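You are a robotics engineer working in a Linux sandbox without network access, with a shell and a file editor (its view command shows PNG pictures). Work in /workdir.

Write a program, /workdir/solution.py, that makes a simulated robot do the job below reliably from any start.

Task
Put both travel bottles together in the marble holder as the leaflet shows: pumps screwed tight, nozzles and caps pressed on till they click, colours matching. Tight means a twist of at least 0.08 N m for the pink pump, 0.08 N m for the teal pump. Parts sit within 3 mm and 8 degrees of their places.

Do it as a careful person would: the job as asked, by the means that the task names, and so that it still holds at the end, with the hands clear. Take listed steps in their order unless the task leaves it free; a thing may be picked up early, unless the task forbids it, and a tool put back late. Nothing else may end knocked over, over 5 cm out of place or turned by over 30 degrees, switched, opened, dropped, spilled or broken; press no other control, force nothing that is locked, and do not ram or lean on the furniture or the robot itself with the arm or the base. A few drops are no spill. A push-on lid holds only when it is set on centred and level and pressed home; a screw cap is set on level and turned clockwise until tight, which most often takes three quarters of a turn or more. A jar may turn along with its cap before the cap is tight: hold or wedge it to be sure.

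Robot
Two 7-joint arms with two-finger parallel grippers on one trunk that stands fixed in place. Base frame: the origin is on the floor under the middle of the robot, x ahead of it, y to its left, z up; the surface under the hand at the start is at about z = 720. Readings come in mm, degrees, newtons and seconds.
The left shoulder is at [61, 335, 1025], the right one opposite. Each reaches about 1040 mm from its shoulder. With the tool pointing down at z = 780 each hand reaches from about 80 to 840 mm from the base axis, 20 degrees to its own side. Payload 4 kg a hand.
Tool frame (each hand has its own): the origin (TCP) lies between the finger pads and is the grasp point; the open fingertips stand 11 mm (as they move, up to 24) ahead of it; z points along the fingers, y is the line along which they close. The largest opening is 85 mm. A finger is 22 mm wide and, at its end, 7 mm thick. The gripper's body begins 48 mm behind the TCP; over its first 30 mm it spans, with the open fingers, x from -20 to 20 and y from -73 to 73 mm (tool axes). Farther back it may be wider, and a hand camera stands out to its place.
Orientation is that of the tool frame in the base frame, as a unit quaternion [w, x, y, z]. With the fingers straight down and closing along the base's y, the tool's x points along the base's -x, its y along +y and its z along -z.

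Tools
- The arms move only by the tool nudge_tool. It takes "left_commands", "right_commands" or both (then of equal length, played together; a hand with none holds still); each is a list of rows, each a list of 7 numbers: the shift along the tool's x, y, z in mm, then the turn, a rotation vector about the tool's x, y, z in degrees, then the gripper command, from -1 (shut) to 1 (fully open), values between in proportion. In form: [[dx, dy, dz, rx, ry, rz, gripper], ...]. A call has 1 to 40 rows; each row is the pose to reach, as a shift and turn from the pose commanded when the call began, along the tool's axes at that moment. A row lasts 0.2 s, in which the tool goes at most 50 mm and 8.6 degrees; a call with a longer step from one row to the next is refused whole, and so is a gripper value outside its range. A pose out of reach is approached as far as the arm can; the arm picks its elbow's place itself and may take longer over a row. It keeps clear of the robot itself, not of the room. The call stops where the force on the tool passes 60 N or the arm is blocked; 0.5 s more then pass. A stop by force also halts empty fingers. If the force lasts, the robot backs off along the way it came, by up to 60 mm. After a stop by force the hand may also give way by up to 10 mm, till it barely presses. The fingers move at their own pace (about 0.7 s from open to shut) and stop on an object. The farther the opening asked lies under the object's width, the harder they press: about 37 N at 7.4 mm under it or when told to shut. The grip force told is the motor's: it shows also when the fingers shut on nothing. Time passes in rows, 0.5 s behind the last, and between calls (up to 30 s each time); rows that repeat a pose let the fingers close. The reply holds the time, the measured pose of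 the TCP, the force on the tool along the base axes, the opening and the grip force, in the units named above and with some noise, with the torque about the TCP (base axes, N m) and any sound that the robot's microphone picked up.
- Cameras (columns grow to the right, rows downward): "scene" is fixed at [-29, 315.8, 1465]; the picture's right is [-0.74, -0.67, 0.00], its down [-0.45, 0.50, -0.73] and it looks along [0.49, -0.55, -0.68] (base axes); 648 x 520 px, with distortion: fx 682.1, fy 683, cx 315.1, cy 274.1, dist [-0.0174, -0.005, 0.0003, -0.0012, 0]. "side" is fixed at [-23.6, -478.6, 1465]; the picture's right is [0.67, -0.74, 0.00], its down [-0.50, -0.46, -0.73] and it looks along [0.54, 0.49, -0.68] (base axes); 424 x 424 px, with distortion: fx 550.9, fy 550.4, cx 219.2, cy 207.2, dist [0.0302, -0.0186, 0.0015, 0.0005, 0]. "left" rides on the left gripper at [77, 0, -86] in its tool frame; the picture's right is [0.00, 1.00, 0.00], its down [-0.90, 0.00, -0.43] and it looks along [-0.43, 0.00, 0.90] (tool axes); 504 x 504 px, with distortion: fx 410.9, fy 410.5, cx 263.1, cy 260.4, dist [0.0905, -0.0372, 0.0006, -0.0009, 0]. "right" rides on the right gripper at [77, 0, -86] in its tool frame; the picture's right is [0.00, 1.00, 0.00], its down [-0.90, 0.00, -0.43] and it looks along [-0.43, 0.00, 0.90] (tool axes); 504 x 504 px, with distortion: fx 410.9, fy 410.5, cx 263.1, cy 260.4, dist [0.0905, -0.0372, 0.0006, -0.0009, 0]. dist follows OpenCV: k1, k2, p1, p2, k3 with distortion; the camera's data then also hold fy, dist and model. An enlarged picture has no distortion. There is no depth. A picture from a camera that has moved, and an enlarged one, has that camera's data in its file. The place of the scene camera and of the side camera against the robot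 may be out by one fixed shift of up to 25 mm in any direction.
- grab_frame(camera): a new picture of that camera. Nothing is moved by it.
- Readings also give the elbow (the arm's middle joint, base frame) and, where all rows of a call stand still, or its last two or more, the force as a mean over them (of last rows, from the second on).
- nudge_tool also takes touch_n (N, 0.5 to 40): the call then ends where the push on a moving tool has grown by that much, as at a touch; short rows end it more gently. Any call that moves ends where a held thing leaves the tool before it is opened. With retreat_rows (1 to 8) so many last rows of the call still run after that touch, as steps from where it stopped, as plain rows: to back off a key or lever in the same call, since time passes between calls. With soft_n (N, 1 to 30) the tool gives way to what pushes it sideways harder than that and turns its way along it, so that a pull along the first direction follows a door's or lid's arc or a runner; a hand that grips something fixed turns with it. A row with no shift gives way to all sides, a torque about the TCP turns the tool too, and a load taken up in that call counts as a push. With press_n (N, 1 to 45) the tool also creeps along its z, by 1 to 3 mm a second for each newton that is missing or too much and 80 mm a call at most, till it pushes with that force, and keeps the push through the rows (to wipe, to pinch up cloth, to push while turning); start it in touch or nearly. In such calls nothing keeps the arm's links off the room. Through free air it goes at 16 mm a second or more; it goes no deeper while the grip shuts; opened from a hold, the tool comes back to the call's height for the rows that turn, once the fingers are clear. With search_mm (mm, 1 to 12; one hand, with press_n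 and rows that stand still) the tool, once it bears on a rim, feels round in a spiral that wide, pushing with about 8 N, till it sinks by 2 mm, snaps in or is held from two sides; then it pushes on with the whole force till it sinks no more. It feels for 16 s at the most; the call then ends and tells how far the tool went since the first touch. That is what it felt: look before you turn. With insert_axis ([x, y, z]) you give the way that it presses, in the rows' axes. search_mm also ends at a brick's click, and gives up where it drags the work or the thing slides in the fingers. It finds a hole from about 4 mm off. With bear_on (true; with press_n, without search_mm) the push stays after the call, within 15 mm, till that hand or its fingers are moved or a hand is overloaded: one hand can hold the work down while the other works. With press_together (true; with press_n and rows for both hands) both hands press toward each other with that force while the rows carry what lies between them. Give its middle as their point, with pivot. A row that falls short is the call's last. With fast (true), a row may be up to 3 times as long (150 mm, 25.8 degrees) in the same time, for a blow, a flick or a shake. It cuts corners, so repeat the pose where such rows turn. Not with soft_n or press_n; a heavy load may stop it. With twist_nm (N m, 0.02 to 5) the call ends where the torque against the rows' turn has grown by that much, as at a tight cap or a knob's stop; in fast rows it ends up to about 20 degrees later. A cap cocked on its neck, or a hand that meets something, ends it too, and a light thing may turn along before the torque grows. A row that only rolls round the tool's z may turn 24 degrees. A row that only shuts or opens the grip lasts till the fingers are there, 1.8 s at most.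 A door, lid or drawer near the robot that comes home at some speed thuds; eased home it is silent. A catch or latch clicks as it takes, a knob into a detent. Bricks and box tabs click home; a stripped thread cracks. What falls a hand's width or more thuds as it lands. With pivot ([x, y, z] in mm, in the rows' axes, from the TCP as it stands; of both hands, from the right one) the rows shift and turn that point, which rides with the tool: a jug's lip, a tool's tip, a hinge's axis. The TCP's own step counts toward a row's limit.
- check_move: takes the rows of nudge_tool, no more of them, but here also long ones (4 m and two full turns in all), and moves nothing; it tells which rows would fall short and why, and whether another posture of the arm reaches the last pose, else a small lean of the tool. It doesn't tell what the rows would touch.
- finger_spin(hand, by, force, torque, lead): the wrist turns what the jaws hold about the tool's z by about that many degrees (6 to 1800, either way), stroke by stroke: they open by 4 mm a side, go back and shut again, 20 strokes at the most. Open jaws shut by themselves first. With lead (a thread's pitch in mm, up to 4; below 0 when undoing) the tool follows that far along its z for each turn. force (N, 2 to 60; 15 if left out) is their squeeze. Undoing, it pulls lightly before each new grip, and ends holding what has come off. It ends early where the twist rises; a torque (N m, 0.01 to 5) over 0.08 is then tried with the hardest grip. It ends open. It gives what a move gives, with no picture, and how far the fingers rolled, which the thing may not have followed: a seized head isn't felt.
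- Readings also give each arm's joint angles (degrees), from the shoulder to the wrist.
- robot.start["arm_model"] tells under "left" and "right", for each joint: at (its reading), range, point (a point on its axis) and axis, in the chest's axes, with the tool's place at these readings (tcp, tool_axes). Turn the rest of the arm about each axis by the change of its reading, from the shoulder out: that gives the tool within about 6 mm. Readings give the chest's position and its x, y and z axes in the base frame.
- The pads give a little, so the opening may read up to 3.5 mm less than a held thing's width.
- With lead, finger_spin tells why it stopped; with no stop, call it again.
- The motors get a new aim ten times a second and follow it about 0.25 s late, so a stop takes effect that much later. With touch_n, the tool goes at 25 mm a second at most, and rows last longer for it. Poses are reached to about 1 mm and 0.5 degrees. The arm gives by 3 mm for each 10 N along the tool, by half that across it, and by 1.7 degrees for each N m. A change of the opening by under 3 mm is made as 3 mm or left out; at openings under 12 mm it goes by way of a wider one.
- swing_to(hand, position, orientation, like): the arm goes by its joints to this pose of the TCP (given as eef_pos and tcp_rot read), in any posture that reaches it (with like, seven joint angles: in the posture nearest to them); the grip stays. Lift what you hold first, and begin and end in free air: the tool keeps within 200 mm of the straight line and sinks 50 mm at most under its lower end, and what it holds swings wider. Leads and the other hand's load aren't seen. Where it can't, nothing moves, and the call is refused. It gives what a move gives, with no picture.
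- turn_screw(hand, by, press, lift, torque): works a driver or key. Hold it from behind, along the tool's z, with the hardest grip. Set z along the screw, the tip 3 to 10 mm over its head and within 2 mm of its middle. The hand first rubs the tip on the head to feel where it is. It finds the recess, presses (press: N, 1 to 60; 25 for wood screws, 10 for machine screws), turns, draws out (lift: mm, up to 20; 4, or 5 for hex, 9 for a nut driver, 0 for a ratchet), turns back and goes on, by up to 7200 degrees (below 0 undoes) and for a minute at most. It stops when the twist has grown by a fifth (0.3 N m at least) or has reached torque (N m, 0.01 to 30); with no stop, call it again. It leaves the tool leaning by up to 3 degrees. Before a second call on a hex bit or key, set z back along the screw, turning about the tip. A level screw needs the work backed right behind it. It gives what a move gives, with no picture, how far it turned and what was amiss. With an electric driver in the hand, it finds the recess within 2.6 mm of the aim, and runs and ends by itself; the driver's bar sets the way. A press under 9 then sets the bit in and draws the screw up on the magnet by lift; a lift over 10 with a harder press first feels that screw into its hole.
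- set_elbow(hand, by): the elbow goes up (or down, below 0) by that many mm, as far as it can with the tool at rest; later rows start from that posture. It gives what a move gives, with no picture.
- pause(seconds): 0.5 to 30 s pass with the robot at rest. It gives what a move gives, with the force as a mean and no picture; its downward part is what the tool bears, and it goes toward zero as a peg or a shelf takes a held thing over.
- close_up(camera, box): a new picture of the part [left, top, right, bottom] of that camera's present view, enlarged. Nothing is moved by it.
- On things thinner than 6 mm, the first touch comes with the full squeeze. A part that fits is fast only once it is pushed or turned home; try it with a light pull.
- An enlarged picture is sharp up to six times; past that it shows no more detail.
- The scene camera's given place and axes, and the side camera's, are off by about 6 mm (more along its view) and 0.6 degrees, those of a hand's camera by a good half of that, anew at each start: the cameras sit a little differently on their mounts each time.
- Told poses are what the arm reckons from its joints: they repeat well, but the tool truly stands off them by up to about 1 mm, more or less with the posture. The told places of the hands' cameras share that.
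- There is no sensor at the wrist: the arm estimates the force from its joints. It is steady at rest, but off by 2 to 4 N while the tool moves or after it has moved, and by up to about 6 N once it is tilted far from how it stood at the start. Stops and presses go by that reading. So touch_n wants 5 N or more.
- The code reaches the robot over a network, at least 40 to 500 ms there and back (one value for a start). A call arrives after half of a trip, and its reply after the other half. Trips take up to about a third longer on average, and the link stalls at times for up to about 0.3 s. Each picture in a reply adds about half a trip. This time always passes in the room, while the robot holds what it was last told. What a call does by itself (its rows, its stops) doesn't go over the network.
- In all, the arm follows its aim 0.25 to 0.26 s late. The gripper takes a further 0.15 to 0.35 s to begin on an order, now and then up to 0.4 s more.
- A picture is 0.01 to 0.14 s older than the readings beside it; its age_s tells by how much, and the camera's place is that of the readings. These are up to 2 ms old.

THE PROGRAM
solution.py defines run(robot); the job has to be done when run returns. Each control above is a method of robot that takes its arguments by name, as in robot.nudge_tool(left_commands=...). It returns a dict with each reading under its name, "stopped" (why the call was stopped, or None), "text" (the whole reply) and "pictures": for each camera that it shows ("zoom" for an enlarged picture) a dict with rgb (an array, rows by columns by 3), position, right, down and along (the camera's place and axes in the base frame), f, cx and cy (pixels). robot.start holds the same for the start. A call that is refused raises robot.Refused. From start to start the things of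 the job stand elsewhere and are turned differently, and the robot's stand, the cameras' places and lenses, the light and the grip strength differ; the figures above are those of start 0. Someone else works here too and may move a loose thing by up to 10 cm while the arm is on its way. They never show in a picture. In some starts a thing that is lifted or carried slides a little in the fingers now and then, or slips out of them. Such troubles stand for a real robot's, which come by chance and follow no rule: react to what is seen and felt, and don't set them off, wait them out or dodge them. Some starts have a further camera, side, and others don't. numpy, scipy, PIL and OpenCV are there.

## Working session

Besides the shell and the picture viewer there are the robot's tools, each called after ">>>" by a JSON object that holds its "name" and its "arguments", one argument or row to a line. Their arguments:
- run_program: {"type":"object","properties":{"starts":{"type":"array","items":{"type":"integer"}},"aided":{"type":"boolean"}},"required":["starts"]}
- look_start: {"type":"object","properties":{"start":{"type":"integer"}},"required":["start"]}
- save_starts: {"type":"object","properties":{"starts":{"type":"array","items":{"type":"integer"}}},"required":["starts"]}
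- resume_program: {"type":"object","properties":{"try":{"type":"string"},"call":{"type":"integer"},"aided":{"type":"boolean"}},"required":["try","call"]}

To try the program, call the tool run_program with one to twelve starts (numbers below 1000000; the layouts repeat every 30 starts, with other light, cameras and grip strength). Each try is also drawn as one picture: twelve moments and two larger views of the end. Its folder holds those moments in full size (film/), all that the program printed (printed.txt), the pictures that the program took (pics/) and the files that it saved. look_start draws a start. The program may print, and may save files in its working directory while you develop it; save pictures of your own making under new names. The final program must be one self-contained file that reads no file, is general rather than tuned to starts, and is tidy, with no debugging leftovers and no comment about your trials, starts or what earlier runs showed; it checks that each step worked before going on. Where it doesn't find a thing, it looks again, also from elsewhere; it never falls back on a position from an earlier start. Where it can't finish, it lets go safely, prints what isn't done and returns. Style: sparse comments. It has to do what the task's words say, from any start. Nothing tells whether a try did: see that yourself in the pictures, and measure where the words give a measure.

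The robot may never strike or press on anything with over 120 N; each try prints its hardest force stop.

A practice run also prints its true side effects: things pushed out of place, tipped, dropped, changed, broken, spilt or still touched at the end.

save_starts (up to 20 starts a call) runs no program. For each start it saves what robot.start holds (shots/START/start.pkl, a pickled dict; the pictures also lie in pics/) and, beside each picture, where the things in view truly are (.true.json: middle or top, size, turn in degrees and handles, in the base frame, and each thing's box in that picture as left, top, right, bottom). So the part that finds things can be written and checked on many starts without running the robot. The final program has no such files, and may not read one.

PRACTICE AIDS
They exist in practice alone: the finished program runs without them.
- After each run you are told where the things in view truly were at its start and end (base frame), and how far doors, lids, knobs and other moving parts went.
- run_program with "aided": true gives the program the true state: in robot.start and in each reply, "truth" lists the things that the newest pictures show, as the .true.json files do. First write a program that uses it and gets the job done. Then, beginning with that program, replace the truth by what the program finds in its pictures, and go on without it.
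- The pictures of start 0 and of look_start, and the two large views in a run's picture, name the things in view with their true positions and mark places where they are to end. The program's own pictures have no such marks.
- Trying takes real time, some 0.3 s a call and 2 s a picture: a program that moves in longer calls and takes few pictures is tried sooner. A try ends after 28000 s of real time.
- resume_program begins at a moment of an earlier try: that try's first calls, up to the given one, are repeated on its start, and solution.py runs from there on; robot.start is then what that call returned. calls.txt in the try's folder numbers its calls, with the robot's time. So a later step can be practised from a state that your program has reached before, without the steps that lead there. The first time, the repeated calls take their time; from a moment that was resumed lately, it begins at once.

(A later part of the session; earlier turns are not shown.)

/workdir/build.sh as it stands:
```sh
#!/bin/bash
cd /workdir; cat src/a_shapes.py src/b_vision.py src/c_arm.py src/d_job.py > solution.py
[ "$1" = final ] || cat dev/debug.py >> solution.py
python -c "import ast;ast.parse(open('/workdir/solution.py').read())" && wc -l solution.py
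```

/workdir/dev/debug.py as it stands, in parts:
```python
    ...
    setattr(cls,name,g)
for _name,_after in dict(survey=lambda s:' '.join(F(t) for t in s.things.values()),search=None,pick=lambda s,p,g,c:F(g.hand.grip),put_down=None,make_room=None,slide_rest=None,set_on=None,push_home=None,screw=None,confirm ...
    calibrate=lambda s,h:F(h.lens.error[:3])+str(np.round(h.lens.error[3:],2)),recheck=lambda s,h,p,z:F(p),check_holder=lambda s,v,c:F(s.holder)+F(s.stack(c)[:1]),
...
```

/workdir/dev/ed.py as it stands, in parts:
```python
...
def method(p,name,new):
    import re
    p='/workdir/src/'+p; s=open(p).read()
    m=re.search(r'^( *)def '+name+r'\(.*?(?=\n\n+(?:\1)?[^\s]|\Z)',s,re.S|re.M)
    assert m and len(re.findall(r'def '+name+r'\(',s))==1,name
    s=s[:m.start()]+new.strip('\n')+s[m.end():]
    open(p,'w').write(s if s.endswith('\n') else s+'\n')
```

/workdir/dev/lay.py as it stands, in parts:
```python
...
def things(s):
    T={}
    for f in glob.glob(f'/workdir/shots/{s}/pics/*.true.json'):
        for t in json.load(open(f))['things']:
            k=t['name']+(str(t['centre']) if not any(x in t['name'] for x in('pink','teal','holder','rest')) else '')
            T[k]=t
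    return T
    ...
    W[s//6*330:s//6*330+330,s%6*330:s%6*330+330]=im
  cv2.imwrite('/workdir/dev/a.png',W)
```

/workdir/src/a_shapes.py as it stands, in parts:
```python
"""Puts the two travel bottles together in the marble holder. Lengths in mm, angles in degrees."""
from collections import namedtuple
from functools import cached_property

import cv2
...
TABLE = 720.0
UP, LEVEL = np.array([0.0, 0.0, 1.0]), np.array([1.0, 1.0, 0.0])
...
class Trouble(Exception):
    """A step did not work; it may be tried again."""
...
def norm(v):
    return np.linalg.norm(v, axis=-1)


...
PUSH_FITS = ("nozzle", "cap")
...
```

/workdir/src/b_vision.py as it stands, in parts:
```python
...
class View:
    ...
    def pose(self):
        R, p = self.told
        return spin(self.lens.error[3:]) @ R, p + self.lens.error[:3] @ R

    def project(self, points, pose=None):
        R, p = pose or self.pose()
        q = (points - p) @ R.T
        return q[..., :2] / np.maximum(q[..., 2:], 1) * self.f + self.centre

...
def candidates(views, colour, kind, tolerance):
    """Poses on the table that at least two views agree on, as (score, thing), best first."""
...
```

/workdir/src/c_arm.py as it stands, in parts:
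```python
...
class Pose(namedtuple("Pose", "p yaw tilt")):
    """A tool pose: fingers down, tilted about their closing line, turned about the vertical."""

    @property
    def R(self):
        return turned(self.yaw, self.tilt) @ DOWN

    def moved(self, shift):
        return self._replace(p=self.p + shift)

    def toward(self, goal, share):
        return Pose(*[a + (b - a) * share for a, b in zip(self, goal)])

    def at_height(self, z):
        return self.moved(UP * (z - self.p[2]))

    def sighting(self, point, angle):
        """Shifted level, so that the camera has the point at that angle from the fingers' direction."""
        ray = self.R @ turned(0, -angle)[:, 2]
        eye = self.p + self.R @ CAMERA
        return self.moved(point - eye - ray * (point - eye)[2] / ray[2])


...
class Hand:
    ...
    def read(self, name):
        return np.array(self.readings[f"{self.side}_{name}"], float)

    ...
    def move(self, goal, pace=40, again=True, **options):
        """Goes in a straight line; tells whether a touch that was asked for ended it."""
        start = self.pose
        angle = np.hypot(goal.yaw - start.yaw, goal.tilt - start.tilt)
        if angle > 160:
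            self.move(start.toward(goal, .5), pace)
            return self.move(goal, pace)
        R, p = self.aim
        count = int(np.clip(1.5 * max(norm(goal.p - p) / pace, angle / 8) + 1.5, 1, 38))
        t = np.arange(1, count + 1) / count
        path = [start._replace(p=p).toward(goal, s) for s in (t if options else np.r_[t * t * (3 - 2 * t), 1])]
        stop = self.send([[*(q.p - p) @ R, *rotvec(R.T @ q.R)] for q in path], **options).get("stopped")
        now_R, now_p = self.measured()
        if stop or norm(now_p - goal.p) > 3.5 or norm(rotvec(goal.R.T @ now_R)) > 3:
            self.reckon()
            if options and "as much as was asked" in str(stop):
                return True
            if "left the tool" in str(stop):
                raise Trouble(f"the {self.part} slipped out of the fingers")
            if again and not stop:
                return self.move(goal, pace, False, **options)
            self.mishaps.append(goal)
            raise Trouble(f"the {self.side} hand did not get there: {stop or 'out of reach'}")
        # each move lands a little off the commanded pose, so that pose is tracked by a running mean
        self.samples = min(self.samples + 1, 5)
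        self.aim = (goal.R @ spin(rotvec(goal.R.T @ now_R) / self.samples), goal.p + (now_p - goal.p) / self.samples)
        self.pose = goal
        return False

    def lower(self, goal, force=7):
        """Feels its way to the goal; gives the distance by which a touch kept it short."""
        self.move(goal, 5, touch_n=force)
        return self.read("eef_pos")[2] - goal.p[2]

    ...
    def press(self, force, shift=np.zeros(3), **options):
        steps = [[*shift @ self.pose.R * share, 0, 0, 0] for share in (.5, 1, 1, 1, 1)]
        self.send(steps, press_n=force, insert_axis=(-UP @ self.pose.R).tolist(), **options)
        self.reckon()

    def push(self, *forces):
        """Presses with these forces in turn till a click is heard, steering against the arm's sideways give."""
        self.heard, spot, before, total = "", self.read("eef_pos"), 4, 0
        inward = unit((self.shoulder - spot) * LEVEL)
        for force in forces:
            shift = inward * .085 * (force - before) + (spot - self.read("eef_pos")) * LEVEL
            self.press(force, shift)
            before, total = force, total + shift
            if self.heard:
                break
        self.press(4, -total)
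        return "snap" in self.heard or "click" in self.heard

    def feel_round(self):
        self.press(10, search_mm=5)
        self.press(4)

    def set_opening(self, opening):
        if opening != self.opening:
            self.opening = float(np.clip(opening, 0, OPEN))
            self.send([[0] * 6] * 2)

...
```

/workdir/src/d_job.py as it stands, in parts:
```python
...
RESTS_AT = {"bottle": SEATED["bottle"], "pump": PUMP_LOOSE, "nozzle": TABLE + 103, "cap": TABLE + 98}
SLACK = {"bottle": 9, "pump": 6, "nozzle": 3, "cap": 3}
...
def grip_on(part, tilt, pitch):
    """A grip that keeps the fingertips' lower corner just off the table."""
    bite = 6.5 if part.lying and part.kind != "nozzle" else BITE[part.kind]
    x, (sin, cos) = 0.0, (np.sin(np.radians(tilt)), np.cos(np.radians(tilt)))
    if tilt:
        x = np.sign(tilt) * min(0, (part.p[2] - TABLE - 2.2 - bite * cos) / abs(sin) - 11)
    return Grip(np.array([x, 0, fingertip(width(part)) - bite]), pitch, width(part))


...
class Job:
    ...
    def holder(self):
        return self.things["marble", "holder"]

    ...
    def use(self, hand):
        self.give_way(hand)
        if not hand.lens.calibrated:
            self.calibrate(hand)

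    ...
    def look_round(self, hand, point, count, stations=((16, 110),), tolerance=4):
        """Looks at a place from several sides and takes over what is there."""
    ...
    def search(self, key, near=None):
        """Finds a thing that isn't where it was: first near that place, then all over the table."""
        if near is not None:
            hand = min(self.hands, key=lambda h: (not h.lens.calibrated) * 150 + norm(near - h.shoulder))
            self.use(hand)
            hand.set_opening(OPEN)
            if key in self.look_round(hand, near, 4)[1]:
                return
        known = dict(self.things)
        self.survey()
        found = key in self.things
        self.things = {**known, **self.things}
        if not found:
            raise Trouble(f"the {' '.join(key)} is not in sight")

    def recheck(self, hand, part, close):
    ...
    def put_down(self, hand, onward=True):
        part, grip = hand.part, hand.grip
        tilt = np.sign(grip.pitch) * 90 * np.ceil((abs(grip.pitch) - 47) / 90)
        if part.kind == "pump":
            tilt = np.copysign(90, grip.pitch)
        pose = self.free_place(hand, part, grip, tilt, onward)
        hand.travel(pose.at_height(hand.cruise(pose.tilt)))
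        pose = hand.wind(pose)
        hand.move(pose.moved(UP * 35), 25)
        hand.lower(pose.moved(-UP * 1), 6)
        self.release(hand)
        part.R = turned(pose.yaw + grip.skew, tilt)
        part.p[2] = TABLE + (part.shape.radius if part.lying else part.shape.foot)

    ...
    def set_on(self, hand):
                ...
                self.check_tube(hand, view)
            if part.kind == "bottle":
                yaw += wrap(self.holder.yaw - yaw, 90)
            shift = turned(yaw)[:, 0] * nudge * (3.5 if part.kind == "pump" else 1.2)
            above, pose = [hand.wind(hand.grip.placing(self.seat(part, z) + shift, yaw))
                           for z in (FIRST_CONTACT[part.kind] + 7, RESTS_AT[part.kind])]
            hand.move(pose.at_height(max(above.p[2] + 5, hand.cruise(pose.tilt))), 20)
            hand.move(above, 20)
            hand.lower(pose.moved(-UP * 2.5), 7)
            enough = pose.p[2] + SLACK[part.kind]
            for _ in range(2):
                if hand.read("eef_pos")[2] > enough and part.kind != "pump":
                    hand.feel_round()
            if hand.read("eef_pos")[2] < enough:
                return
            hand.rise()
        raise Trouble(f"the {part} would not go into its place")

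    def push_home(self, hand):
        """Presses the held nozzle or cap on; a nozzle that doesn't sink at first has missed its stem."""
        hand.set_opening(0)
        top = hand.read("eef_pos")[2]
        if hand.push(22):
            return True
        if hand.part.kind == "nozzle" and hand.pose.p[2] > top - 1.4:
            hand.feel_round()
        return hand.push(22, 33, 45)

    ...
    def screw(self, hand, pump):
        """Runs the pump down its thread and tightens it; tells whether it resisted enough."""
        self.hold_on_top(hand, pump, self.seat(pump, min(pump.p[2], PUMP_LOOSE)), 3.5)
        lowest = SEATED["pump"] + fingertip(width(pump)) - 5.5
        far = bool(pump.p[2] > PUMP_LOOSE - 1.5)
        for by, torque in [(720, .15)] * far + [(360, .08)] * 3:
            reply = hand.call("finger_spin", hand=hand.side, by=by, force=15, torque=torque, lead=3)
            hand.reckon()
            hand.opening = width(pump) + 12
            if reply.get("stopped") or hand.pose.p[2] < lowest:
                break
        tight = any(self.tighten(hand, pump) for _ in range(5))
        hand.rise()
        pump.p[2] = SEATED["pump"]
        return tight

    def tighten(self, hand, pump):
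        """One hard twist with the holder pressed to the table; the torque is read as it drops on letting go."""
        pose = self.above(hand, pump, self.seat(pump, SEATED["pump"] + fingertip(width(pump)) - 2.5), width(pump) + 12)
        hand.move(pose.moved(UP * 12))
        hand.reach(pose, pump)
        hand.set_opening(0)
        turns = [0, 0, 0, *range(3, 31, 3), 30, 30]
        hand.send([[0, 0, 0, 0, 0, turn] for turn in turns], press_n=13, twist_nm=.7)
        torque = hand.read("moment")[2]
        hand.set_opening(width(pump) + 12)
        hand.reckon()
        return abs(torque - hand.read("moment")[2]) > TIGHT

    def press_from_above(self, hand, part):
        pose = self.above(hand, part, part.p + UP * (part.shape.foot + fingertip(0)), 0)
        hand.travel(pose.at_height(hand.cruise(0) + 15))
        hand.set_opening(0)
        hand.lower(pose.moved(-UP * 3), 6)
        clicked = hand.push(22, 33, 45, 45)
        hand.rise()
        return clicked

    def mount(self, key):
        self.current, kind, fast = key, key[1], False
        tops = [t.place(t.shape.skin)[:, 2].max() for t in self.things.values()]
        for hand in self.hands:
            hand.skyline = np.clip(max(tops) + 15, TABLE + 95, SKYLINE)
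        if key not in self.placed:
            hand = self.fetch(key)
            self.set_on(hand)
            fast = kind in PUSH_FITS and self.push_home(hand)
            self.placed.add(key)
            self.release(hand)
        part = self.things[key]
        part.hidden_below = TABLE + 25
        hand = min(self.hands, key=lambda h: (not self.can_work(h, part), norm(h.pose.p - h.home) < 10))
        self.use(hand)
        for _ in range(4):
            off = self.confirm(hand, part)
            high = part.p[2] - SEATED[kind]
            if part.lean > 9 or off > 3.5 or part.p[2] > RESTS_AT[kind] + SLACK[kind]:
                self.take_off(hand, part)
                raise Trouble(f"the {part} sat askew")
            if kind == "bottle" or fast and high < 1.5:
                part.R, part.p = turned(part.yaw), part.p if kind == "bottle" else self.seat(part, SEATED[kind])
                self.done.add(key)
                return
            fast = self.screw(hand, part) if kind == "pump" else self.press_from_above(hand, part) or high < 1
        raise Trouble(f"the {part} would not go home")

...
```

```bash
cd /workdir; cat > /tmp/e.py <<'E'
import sys; sys.path.insert(0,'/workdir/dev'); from ed import *
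sub('a_shapes.py',[('from collections import namedtuple\n','from collections import namedtuple\nfrom copy import copy\n'),
('''    @property
    def toppled(self):''','''    @property
    def height(self):
        """Of the origin, over what the thing rests on."""
        return self.shape.radius if self.lying else self.shape.foot

    @property
    def toppled(self):''')])
sub('b_vision.py',[('''    def project(self, points, pose=None):''','''    def lowered(self, height):
        """As if taken from lower down, so that what rests at that height seems to be on the table."""
        view = copy(self)
        view.told = self.told[0], self.told[1] - UP * height
        view.__dict__.pop("sightings", None)
        return view

    def project(self, points, pose=None):''')])
sub('c_arm.py',[('''            if options and "as much as was asked" in str(stop):
                return True
''','''            if options and ("as much as was asked" in str(stop) or not stop and norm((now_p - goal.p)[:2]) < 3):
                return
'''),
('''        self.pose = goal
        return False
''','''        self.pose = goal
'''),
('"""Goes in a straight line; tells whether a touch that was asked for ended it."""','"""Goes in a straight line, or as far as a touch that was asked for."""'),
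('''        self.heard, spot, before, total = "", self.read("eef_pos"), 4, 0
''','''        spot, before, total = self.read("eef_pos"), 4, np.zeros(3)
'''),
('''        for force in forces:
            shift =''','''        for force in forces:
            if self.heard:
                break
            shift ='''),
('''total + shift
            if self.heard:
                break
''','''total + shift
'''),
('self.press(10, search_mm=5)','self.press(20, search_mm=5)'),
])
method('d_job.py','push_home','''    def work_in(self, hand, pose):
        """Lowers the held part, feeling round where it lands on a rim; tells whether it went in."""
        kind, hand.heard = hand.part.kind, ""
        hand.lower(pose.moved(-UP * 2.5), 7)
        enough = pose.p[2] + SLACK[kind]
        if kind in PUSH_FITS:
            hand.set_opening(0)
        if kind == "nozzle":
            # its socket is shallow: only sinking under a push shows that the stem is in it
            enough = min(enough, hand.read("eef_pos")[2] - .9)
            hand.push(22)
        for _ in range(2):
            if hand.read("eef_pos")[2] > enough and kind != "pump":
                hand.feel_round()
        return hand.read("eef_pos")[2] < enough
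''')
sub('d_job.py',[
('''            hand.lower(pose.moved(-UP * 2.5), 7)
            enough = pose.p[2] + SLACK[part.kind]
            for _ in range(2):
                if hand.read("eef_pos")[2] > enough and part.kind != "pump":
                    hand.feel_round()
            if hand.read("eef_pos")[2] < enough:
                return
''','''            if self.work_in(hand, pose):
                return
'''),
('fast = kind in PUSH_FITS and self.push_home(hand)','fast = kind in PUSH_FITS and hand.push(22, 33, 45)'),
('''        hand.lower(pose.moved(-UP * 3), 6)
        clicked =''','''        hand.lower(pose.moved(-UP * 3), 6)
        hand.heard = ""
        clicked ='''),
('''            if part.lean > 9 or off > 3.5 or part.p[2] > RESTS_AT[kind] + SLACK[kind]:''',
'''            leeway = 1.4 if kind in PUSH_FITS and high > 2 else 3.5
            if part.lean > 9 or off > leeway or part.p[2] > RESTS_AT[kind] + SLACK[kind]:'''),
('turns = [0, 0, 0, *range(3, 31, 3), 30, 30]','turns = [0, 0, 0, 3, 6, 9, 12, 15, 15, 15]'),
('self.tighten(hand, pump) for _ in range(5)','self.tighten(hand, pump) for _ in range(8)'),
('(part.p[2] - TABLE - 2.2 - bite * cos)','(part.height - 2.2 - bite * cos)'),
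('part.p[2] = TABLE + (part.shape.radius if part.lying else part.shape.foot)','part.p[2] = TABLE + part.height'),
('''        if not found:
            raise Trouble(f"the {' '.join(key)} is not in sight")
''','''        if not found and not (key[1] in PUSH_FITS and self.search_holder(key)):
            raise Trouble(f"the {' '.join(key)} is not in sight")

    def search_holder(self, key):
        """Looks for a small part that has fallen onto the holder's top."""
        hand = min(self.hands, key=lambda h: norm(self.holder.p - h.shoulder))
        self.use(hand)
        views = [v.lowered(self.holder.height) for v in self.look_round(hand, self.holder.p, 6)[0]]
        for score, thing in candidates(views, *key, 4):
            thing.p = thing.p + UP * self.holder.height
            if score > .04 and (abs((thing.p - self.holder.p) @ self.holder.R) < [72, 34, 20]).all():
                self.things[key] = thing
                return True
        return False
'''),
])
E
python /tmp/e.py && echo applied && sed -i "s/push_home=None/work_in=None,search_holder=None/" dev/debug.py && ./build.sh && cat dev/scen2.py >> solution.py && python -c "
import solution" && grep -n "def move" -A32 src/c_arm.py | tail -20
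```

```text
applied
1673 solution.py
162-        if stop or norm(now_p - goal.p) > 3.5 or norm(rotvec(goal.R.T @ now_R)) > 3:
163-            self.reckon()
164-            if options and ("as much as was asked" in str(stop) or not stop and norm((now_p - goal.p)[:2]) < 3):
165-                return
166-            if "left the tool" in str(stop):
167-                raise Trouble(f"the {self.part} slipped out of the fingers")
168-            if again and not stop:
169-                return self.move(goal, pace, False, **options)
170-            self.mishaps.append(goal)
171-            raise Trouble(f"the {self.side} hand did not get there: {stop or 'out of reach'}")
172-        # each move lands a little off the commanded pose, so that pose is tracked by a running mean
173-        self.samples = min(self.samples + 1, 5)
174-        self.aim = (goal.R @ spin(rotvec(goal.R.T @ now_R) / self.samples), goal.p + (now_p - goal.p) / self.samples)
175-        self.pose = goal
176-
177-    def lower(self, goal, force=7):
178-        """Feels its way to the goal; gives the distance by which a touch kept it short."""
179-        self.move(goal, 5, touch_n=force)
180-        return self.read("eef_pos")[2] - goal.p[2]
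181-
```

>>> {"name": "run_program", "arguments": {
  "starts": [5,19,24,22]
}}

```text
start 5: the program ran to its end; ended at 1661 s after 743 calls; force stops 0; side effects: none; picture: runs/023_start5/film.png
truly, at the start (base frame, mm): marble bottle holder middle [287.0, -56.0, 734.0], turned 164.0 degrees; pink travel bottle middle [407.0, -146.0, 755.0], turned 60.0 degrees; teal travel bottle middle [504.0, 8.0, 755.0], turned -175.0 degrees; pink pump middle [475.0, 112.0, 734.0], turned 161.0 degrees; pink nozzle middle [611.0, -30.0, 727.0], turned -124.0 degrees; pink bottle cap middle [455.0, -217.0, 733.0], turned 36.0 degrees; teal pump middle [524.0, -156.0, 734.0], turned 12.0 degrees; teal nozzle middle [404.0, 54.0, 727.0], turned -120.0 degrees; teal bottle cap middle [418.0, -24.0, 733.0], turned 51.0 degrees; opal globe middle [456.0, -347.0, 741.0], turned 180.0 degrees; opal globe middle [529.0, -347.0, 741.0], turned 180.0 degrees; opal globe middle [383.0, -347.0, 741.0], turned 180.0 degrees; pump rest middle [521.0, -113.0, 749.0], turned -89.0 degrees; led module middle [298.0, -400.0, 735.0], turned 180.0 degrees; vanity mirror middle [458.0, -515.0, 738.0], turned -90.0 degrees; led module middle [298.0, -447.0, 735.0], turned 180.0 degrees
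truly, at the end (base frame, mm): marble bottle holder middle [288.0, -50.0, 734.0], turned 158.0 degrees; pink travel bottle middle [389.0, -75.0, 737.0], turned 48.0 degrees; teal travel bottle middle [251.0, -35.0, 762.0], turned 158.0 degrees; pink pump middle [399.0, -64.0, 737.0], turned -42.0 degrees; pink nozzle middle [485.0, 36.0, 727.0], turned 48.0 degrees; pink bottle cap middle [455.0, -217.0, 733.0], turned 36.0 degrees; teal pump middle [251.0, -35.0, 777.0], turned 119.0 degrees; teal nozzle middle [251.0, -35.0, 816.0], turned -125.0 degrees; teal bottle cap middle [251.0, -35.0, 816.0], turned 56.0 degrees; led module middle [298.0, -494.0, 735.0], turned 180.0 degrees; led module middle [298.0, -447.0, 735.0], turned 180.0 degrees; led module middle [298.0, -541.0, 735.0], turned 180.0 degrees; led module middle [298.0, -400.0, 735.0], turned 180.0 degrees; led module middle [298.0, -588.0, 735.0], turned 180.0 degrees; opal globe middle [383.0, -347.0, 741.0], turned 180.0 degrees; vanity mirror middle [458.0, -515.0, 738.0], turned -90.0 degrees
Retrying: the pink nozzle sat askew
Retrying: the hand met something at the pink nozzle
Retrying: the pink nozzle would not go into its place
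Retrying: the pink nozzle would not go into its place
Retrying: the pink nozzle would not go into its place
Retrying: the pink nozzle would not go into its place
Retrying: the pink nozzle would not go into its place
Not done: pink nozzle, pink cap

start 19: the program ran to its end; ended at 1995 s after 997 calls; force stops 0; side effects: none; picture: runs/023_start19/film.png
truly, at the start (base frame, mm): marble bottle holder middle [506.0, 23.0, 734.0], turned -31.0 degrees; pink travel bottle middle [379.0, 128.0, 755.0], turned 113.0 degrees; teal travel bottle middle [587.0, 131.0, 755.0], turned 21.0 degrees; pink pump middle [373.0, -144.0, 734.0], turned 101.0 degrees; pink nozzle middle [431.0, -69.0, 727.0], turned 86.0 degrees; pink bottle cap middle [624.0, -57.0, 733.0], turned 177.0 degrees; teal pump middle [564.0, -157.0, 734.0], turned -178.0 degrees; teal nozzle middle [630.0, -112.0, 727.0], turned 89.0 degrees; teal bottle cap middle [438.0, -129.0, 733.0], turned 98.0 degrees; opal globe middle [483.0, -347.0, 741.0], turned 180.0 degrees; opal globe middle [556.0, -347.0, 741.0], turned 180.0 degrees; led module middle [398.0, -400.0, 735.0], turned 180.0 degrees; pump rest middle [621.0, -194.0, 749.0], turned -91.0 degrees; opal globe middle [629.0, -347.0, 741.0], turned 180.0 degrees; led module middle [398.0, -447.0, 735.0], turned 180.0 degrees; led module middle [398.0, -494.0, 735.0], turned 180.0 degrees
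truly, at the end (base frame, mm): marble bottle holder middle [507.0, 28.0, 734.0], turned -35.0 degrees; pink travel bottle middle [475.0, 50.0, 762.0], turned 145.0 degrees; teal travel bottle middle [541.0, 5.0, 762.0], turned 55.0 degrees; pink pump middle [475.0, 50.0, 777.0], turned 100.0 degrees; pink nozzle middle [475.0, 50.0, 816.0], turned 112.0 degrees; pink bottle cap middle [624.0, -57.0, 733.0], turned 177.0 degrees; teal pump middle [541.0, 5.0, 777.0], turned 114.0 degrees; teal nozzle middle [515.0, 11.0, 755.0], turned 145.0 degrees; teal bottle cap middle [438.0, -129.0, 733.0], turned 98.0 degrees; led module middle [398.0, -494.0, 735.0], turned 180.0 degrees; led module middle [398.0, -447.0, 735.0], turned 180.0 degrees; led module middle [398.0, -541.0, 735.0], turned 180.0 degrees; led module middle [398.0, -400.0, 735.0], turned 180.0 degrees; opal globe middle [483.0, -347.0, 741.0], turned 180.0 degrees; vanity mirror middle [558.0, -515.0, 738.0], turned -90.0 degrees; opal globe middle [556.0, -347.0, 741.0], turned 180.0 degrees
Retrying: the teal nozzle is not in sight
Retrying: the teal nozzle is not in sight
Retrying: the teal nozzle is not in sight
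Retrying: the teal nozzle is not in sight
Retrying: the teal nozzle is not in sight
Retrying: the teal nozzle is not in sight
Retrying: the teal nozzle is not in sight
Retrying: there is no way to take the pink cap
Retrying: there is no way to take the pink cap
Retrying: there is no way to take the pink cap
Retrying: there is no way to take the pink cap
Retrying: there is no way to take the pink cap
Retrying: there is no way to take the pink cap
Retrying: there is no way to take the pink cap
Not done: teal nozzle, pink cap, teal cap

start 24: the program ran to its end; ended at 3482 s after 1541 calls; force stops 0; side effects: none; picture: runs/023_start24/film.png
truly, at the start (base frame, mm): marble bottle holder middle [643.0, -207.0, 734.0], turned 97.0 degrees; pink travel bottle middle [694.0, 139.0, 755.0], turned 120.0 degrees; teal travel bottle middle [496.0, 87.0, 755.0], turned -85.0 degrees; pink pump middle [498.0, -98.0, 734.0], turned 18.0 degrees; pink nozzle middle [542.0, 24.0, 727.0], turned 20.0 degrees; pink bottle cap middle [838.0, 14.0, 733.0], turned 2.0 degrees; teal pump middle [613.0, -78.0, 734.0], turned 47.0 degrees; teal nozzle middle [641.0, 36.0, 727.0], turned 137.0 degrees; teal bottle cap middle [736.0, 98.0, 733.0], turned -87.0 degrees; pump rest middle [748.0, -86.0, 749.0], turned -45.0 degrees; opal globe middle [799.0, -257.0, 741.0], turned -135.0 degrees; led module middle [776.0, -355.0, 735.0], turned -135.0 degrees; opal globe middle [851.0, -206.0, 741.0], turned -135.0 degrees; led module middle [810.0, -388.0, 735.0], turned -135.0 degrees
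truly, at the end (base frame, mm): marble bottle holder middle [643.0, -207.0, 734.0], turned 94.0 degrees; pink travel bottle middle [646.0, -248.0, 763.0], turned -176.0 degrees; teal travel bottle middle [641.0, -168.0, 763.0], turned -86.0 degrees; pink pump middle [646.0, -248.0, 777.0], turned -40.0 degrees; pink nozzle middle [646.0, -248.0, 816.0], turned 17.0 degrees; pink bottle cap middle [605.0, -40.0, 733.0], turned 50.0 degrees; teal pump middle [641.0, -168.0, 777.0], turned 65.0 degrees; teal nozzle middle [643.0, -210.0, 755.0], turned -140.0 degrees; teal bottle cap middle [736.0, 98.0, 733.0], turned -87.0 degrees
Retrying: the teal nozzle was not in its place
Retrying: there is no way to take the teal nozzle
Retrying: there is no way to take the teal nozzle
Retrying: there is no way to take the teal nozzle
Retrying: there is no way to take the teal nozzle
Retrying: there is no way to take the teal nozzle
Retrying: there is no way to take the teal nozzle
Retrying: the pink cap could not be brought within reach
Retrying: the pink cap could not be brought within reach
Retrying: the pink cap could not be brought within reach
Retrying: the pink cap could not be brought within reach
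Retrying: the pink cap could not be brought within reach
Retrying: the pink cap could not be brought within reach
Retrying: the pink cap could not be brought within reach
Not done: teal nozzle, pink cap, teal cap

start 22: the program ran to its end; ended at 1556 s after 832 calls; force stops 0; side effects: none; picture: runs/023_start22/film.png
truly, at the start (base frame, mm): marble bottle holder middle [457.0, 71.0, 734.0], turned -94.0 degrees; pink travel bottle middle [676.0, 104.0, 755.0], turned 70.0 degrees; teal travel bottle middle [698.0, 8.0, 755.0], turned -175.0 degrees; pink pump middle [396.0, -205.0, 734.0], turned -151.0 degrees; pink nozzle middle [526.0, 76.0, 727.0], turned 148.0 degrees; pink bottle cap middle [558.0, -220.0, 733.0], turned -176.0 degrees; teal pump middle [518.0, -97.0, 734.0], turned -177.0 degrees; teal nozzle middle [597.0, -23.0, 727.0], turned 15.0 degrees; teal bottle cap middle [614.0, -73.0, 733.0], turned -173.0 degrees; opal globe middle [483.0, -297.0, 741.0], turned 180.0 degrees; opal globe middle [556.0, -297.0, 741.0], turned 180.0 degrees; pump rest middle [568.0, -140.0, 749.0], turned -90.0 degrees; led module middle [398.0, -350.0, 735.0], turned 180.0 degrees; opal globe middle [629.0, -297.0, 741.0], turned 180.0 degrees; led module middle [398.0, -397.0, 735.0], turned 180.0 degrees; led module middle [398.0, -444.0, 735.0], turned 180.0 degrees
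truly, at the end (base frame, mm): marble bottle holder middle [458.0, 71.0, 734.0], turned -96.0 degrees; pink travel bottle middle [462.0, 111.0, 762.0], turned 84.0 degrees; teal travel bottle middle [454.0, 31.0, 762.0], turned -96.0 degrees; pink pump middle [462.0, 111.0, 777.0], turned -126.0 degrees; pink nozzle middle [462.0, 111.0, 816.0], turned 142.0 degrees; pink bottle cap middle [558.0, -220.0, 733.0], turned -176.0 degrees; teal pump middle [454.0, 31.0, 777.0], turned -111.0 degrees; teal nozzle middle [454.0, 31.0, 816.0], turned 21.0 degrees; teal bottle cap middle [614.0, -73.0, 733.0], turned -173.0 degrees; led module middle [398.0, -491.0, 735.0], turned 180.0 degrees; led module middle [398.0, -444.0, 735.0], turned 180.0 degrees; led module middle [398.0, -538.0, 735.0], turned 180.0 degrees; led module middle [398.0, -397.0, 735.0], turned 180.0 degrees; led module middle [398.0, -350.0, 735.0], turned 180.0 degrees; opal globe middle [483.0, -297.0, 741.0], turned 180.0 degrees; vanity mirror middle [558.0, -465.0, 738.0], turned -90.0 degrees
Retrying: the fingers missed the pink nozzle
Retrying: the right camera could not be calibrated
Retrying: the right camera could not be calibrated
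Retrying: the right camera could not be calibrated
Retrying: the right camera could not be calibrated
Retrying: the right camera could not be calibrated
Retrying: the right camera could not be calibrated
Retrying: the right camera could not be calibrated
Retrying: the right camera could not be calibrated
Retrying: the right camera could not be calibrated
Retrying: the right camera could not be calibrated
Retrying: the right camera could not be calibrated
Retrying: the right camera could not be calibrated
Retrying: the right camera could not be calibrated
Retrying: the right camera could not be calibrated
Not done: pink cap, teal cap
```

```bash
cd /workdir; ls -la runs/023_start5 runs/023_start22 | head -30; python dev/sum.py '023*' | cut -c1-520
cat > dev/sh.sh <<'E'
#!/bin/bash
# sh.sh run 'colour,kind' from to : condensed log of a step
f=/workdir/runs/$1/log.txt; n=$(grep -n "mount \[$2\]" $f | head -1 | cut -d: -f1)
sed -n "$((n+$3)),$((n+$4))p" $f | grep -v " pic$" | sed "s/, /,/g; s/stopped in row/row/; s/the force on the tool changed by as much as was asked/TOUCH/; s/J \[[^]]*\]//; s/,'insert_axis': \[[^]]*\]//; s/<marble holder/<H/; s/ | agree mhol.*//" | grep -v "^ *\. #[0-9]*  [lr]  \|check_holder\|recheck\|set_elbow" | cut -c1-${5:-190}
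E
chmod +x dev/sh.sh; dev/sh.sh 023_start5 pink,nozzle 10 110
```

```text
runs/023_start22:
total 246628
drwxr-xr-x  4 agent agent      4096 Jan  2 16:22 .
drwxr-xr-x 56 agent agent      4096 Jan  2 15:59 ..
-rw-r--r--  1 agent agent     19279 Jan  1  1970 calls.txt
drwxr-xr-x  2 agent agent      4096 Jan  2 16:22 film
-rw-r--r--  1 agent agent   1235986 Jan  1  1970 film.png
-rw-r--r--  1 agent agent     80287 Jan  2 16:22 log.txt
drwxr-xr-x  2 agent agent     24576 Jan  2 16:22 pics
-rw-r--r--  1 agent agent       788 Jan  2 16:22 printed.txt
-rw-r--r--  1 agent agent 251069349 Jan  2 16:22 rec.pkl
-rw-r--r--  1 agent agent     80022 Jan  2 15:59 solution.py

runs/023_start5:
total 162436
drwxr-xr-x  4 agent agent      4096 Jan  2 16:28 .
drwxr-xr-x 56 agent agent      4096 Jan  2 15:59 ..
-rw-r--r--  1 agent agent     17113 Jan  1  1970 calls.txt
drwxr-xr-x  2 agent agent      4096 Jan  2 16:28 film
-rw-r--r--  1 agent agent   1154052 Jan  1  1970 film.png
-rw-r--r--  1 agent agent    101369 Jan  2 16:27 log.txt
drwxr-xr-x  2 agent agent     20480 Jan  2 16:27 pics
-rw-r--r--  1 agent agent       390 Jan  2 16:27 printed.txt
-rw-r--r--  1 agent agent 164924891 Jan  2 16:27 rec.pkl
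-rw-r--r--  1 agent agent     80022 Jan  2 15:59 solution.py
023_start19  | pbot:Pg.77i | tbot:Pg.53i | ppum:Pg.74is720 s146! t0.31i | tpum:P?PdPg.72is720 s151! t0.19t0.39i | pnoz:Pg.81 snap33i | tnoz:Pg.95g.79g.84ihih?SURVEY?[the teal nozzle is not in sight] | tnoz:ihih?SURVEY?[the teal nozzle is not in sight] | tnoz:ihih?SURVEY?[the teal nozzle is not in sight] | tnoz:ihih?SURVEY?[the teal nozzle is not in sight] | tnoz:ihih?SURVEY?[the teal nozzle is not in sight] | tnoz:ihih?SURVEY?[the teal nozzle is not in sight] | tnoz:ihih?SURVEY?[the teal nozzle is not in sight] | p
023_start22  | pbot:Pg.79i | tbot:Pg.68i | ppum:PdPg.66is720 s151! t0.26i | tpum:Pg.63is720 s150! t0.50i | pnoz:P[the fingers missed the pink nozzle] | pnoz:P?Pg.81g.78g.79 snap33i | tnoz:Pg.76 snap33i | pcap:[the right camera could not be calibrated] | pcap:[the right camera could not be calibrated] | pcap:[the right camera could not be calibrated] | pcap:[the right camera could not be calibrated] | pcap:[the right camera could not be calibrated] | pcap:[the right camera could not be calibrated] | pcap:[the right 
023_start24  | pbot:Pg.69i | tbot:Pg.66i | ppum:PdPg.75is720 s152! t0.33i | tpum:PdPg.64is720 s166! t0.35i | pnoz:Pg.82 snap33i | tnoz:Pg.84g.90g.85ihih?SURVEY?[the teal nozzle was not in its place] | tnoz:R[there is no way to take the teal nozzle] | tnoz:R[there is no way to take the teal nozzle] | tnoz:R[there is no way to take the teal nozzle] | tnoz:R[there is no way to take the teal nozzle] | tnoz:R[there is no way to take the teal nozzle] | tnoz:R[there is no way to take the teal nozzle] | pcap:P?PdPdPdPdPdPd
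023_start5  | pbot:Pg.78i | tbot:Pg.57i | ppum:Pg.69is720 s167! t0.31i | tpum:RPPdP?Pg.51is720 s171! t0.39i | pnoz:Pg.77ihiOFF[the pink nozzle sat askew]d | pnoz:P?P[the hand met something at the pink nozzle] | pnoz:PdPdPg.83hg.84hg.83hg.83h[the pink nozzle would not go into its place]d | pnoz:Pg.81hg.83hg.76hg.87h[the pink nozzle would not go into its place]d | pnoz:Pg.75hg.78hg.71hg.84h[the pink nozzle would not go into its place]d | pnoz:Pg.71hg.81hg.81hg.84h[the pink nozzle would not go into its place]d | pnoz:
   -> True <pink nozzle [610.6,-29.5,727.5] y6 l0.0> | agree pnoz:1.00
  . #273  l {'touch_n': 8} 694.3 [610.5,-29.3,746.6] F [0.8,0.1,-0.2] Mz -0.34 w 30.5  
  -> True Grip([0.3,0.0,20.4],0.0)
 BIAS [-0.0,-2.0,-0.0]
 set_on left
  check_grip left V
   ->  Grip([0.3,0.4,20.8],0.0) | agree pnoz:.77
   -> True <H [286.6,-49.5,747.2] y158 l0.0>[<pink bottle [324.0,-65.1,757.0] y66 l0.0>]
  work_in left P([324.3,-66.8,843.8],82,-0)
   . #280  l {'touch_n': 7} 706.6 [324.3,-67.0,844.7] F [-0.5,2.8,5.8] Mz -0.25 w 16.1  
   . #282  l {'press_n': 22} 709.4 [324.4,-69.0,842.8] F [-1.7,1.9,19.3] Mz -0.28 w 16.1  
   . #283  l {'press_n': 4} 711.0 [324.8,-68.7,842.8] F [-1.3,0.2,3.8] Mz -0.24 w 16.1  
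   -> True 
 . #284  l {'press_n': 22} 712.6 [324.5,-69.7,840.4] F [-1.3,0.3,19.5] Mz -0.17 w 16.1  
 . #285  l {'press_n': 33} 714.2 [324.0,-70.2,837.6] F [-3.4,1.4,32.6] Mz -0.06 w 15.6  
 . #286  l {'press_n': 45} 716.0 [323.9,-71.0,832.2] F [-5.0,-1.6,42.9] Mz -0.03 w 15.6  
 . #287  l {'press_n': 4} 717.6 [324.6,-69.4,832.8] F [-0.9,-2.3,3.4] Mz -0.14 w 15.6  
 confirm left <pink nozzle [324.3,-69.8,812.0] y82 l0.5>
  inspect left <pink nozzle [324.3,-69.8,812.0] y82 l0.5>
    -> True <H [286.8,-49.4,747.2] y158 l0.0>[<pink bottle [324.2,-65.0,757.0] y67 l0.0>]
    -> True <H [286.9,-49.3,747.2] y158 l0.0>[<pink bottle [324.2,-65.0,757.0] y67 l0.0>]
   ->  <pink nozzle [324.4,-65.0,822.6] y83 l1.1> | agree pnoz:.15 pnoz:.09
  find_holder left pink
   update [V,V,V,V] 4
    -> [[teal,cap],[teal,nozzle]] 
    -> True <H [287.1,-49.3,747.2] y158 l0.0>[<pink bottle [324.3,-64.7,757.0] y68 l0.0>]
  inspect left <pink nozzle [324.5,-64.7,822.6] y84 l1.1>
    -> True <H [287.1,-49.9,747.2] y158 l0.0>[<pink bottle [324.7,-64.7,757.0] y68 l0.0>]
    -> True <H [287.0,-49.9,747.2] y158 l0.0>[<pink bottle [324.7,-64.7,757.0] y68 l0.0>]
   -> 2.01 <pink nozzle [325.8,-66.4,823.5] y83 l3.7> | agree pnoz:.47 pnoz:.14
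  -> 2.01 
 take_off left <pink nozzle [325.8,-66.4,823.5] y83 l3.7>
  . #311  l {'touch_n': 8} 758.5 [325.9,-66.1,843.4] F [0.9,0.2,0.3] Mz -0.13 w 30.0  
 !! the pink nozzle sat askew
recover
 put_down left False
  . #316  l {'touch_n': 6} 766.8 [410.7,-116.1,775.5] F [-0.2,0.7,-0.6] Mz -0.21 w 16.3  {'stopped': 'row 5 (left hand): TOUCH; the commanded pose now li'}
mount [pink,nozzle]
 pick <pink nozzle [410.7,-116.1,727.5] y-120 l0.0> G(128,left,P([410.7,-116.1,747.3],-120,0),30) 
   search [pink,nozzle] [410.7,-116.1,727.5] | agree pnoz:.16
    . #323 swing_to l {'position': [300.0,480.0,1080.0],'like': [np.float64(-31.04848266094264),0,0,100,0,80,0],'orientation': [0.0,0.9635173008039024,0.2676460555501652,0.0]} 781.6 [299.6,4
    update [V,V,V,V] 4
     -> [[pink,cap],[pink,nozzle],[teal,cap],[teal,nozzle],[wood,rest]] 
```

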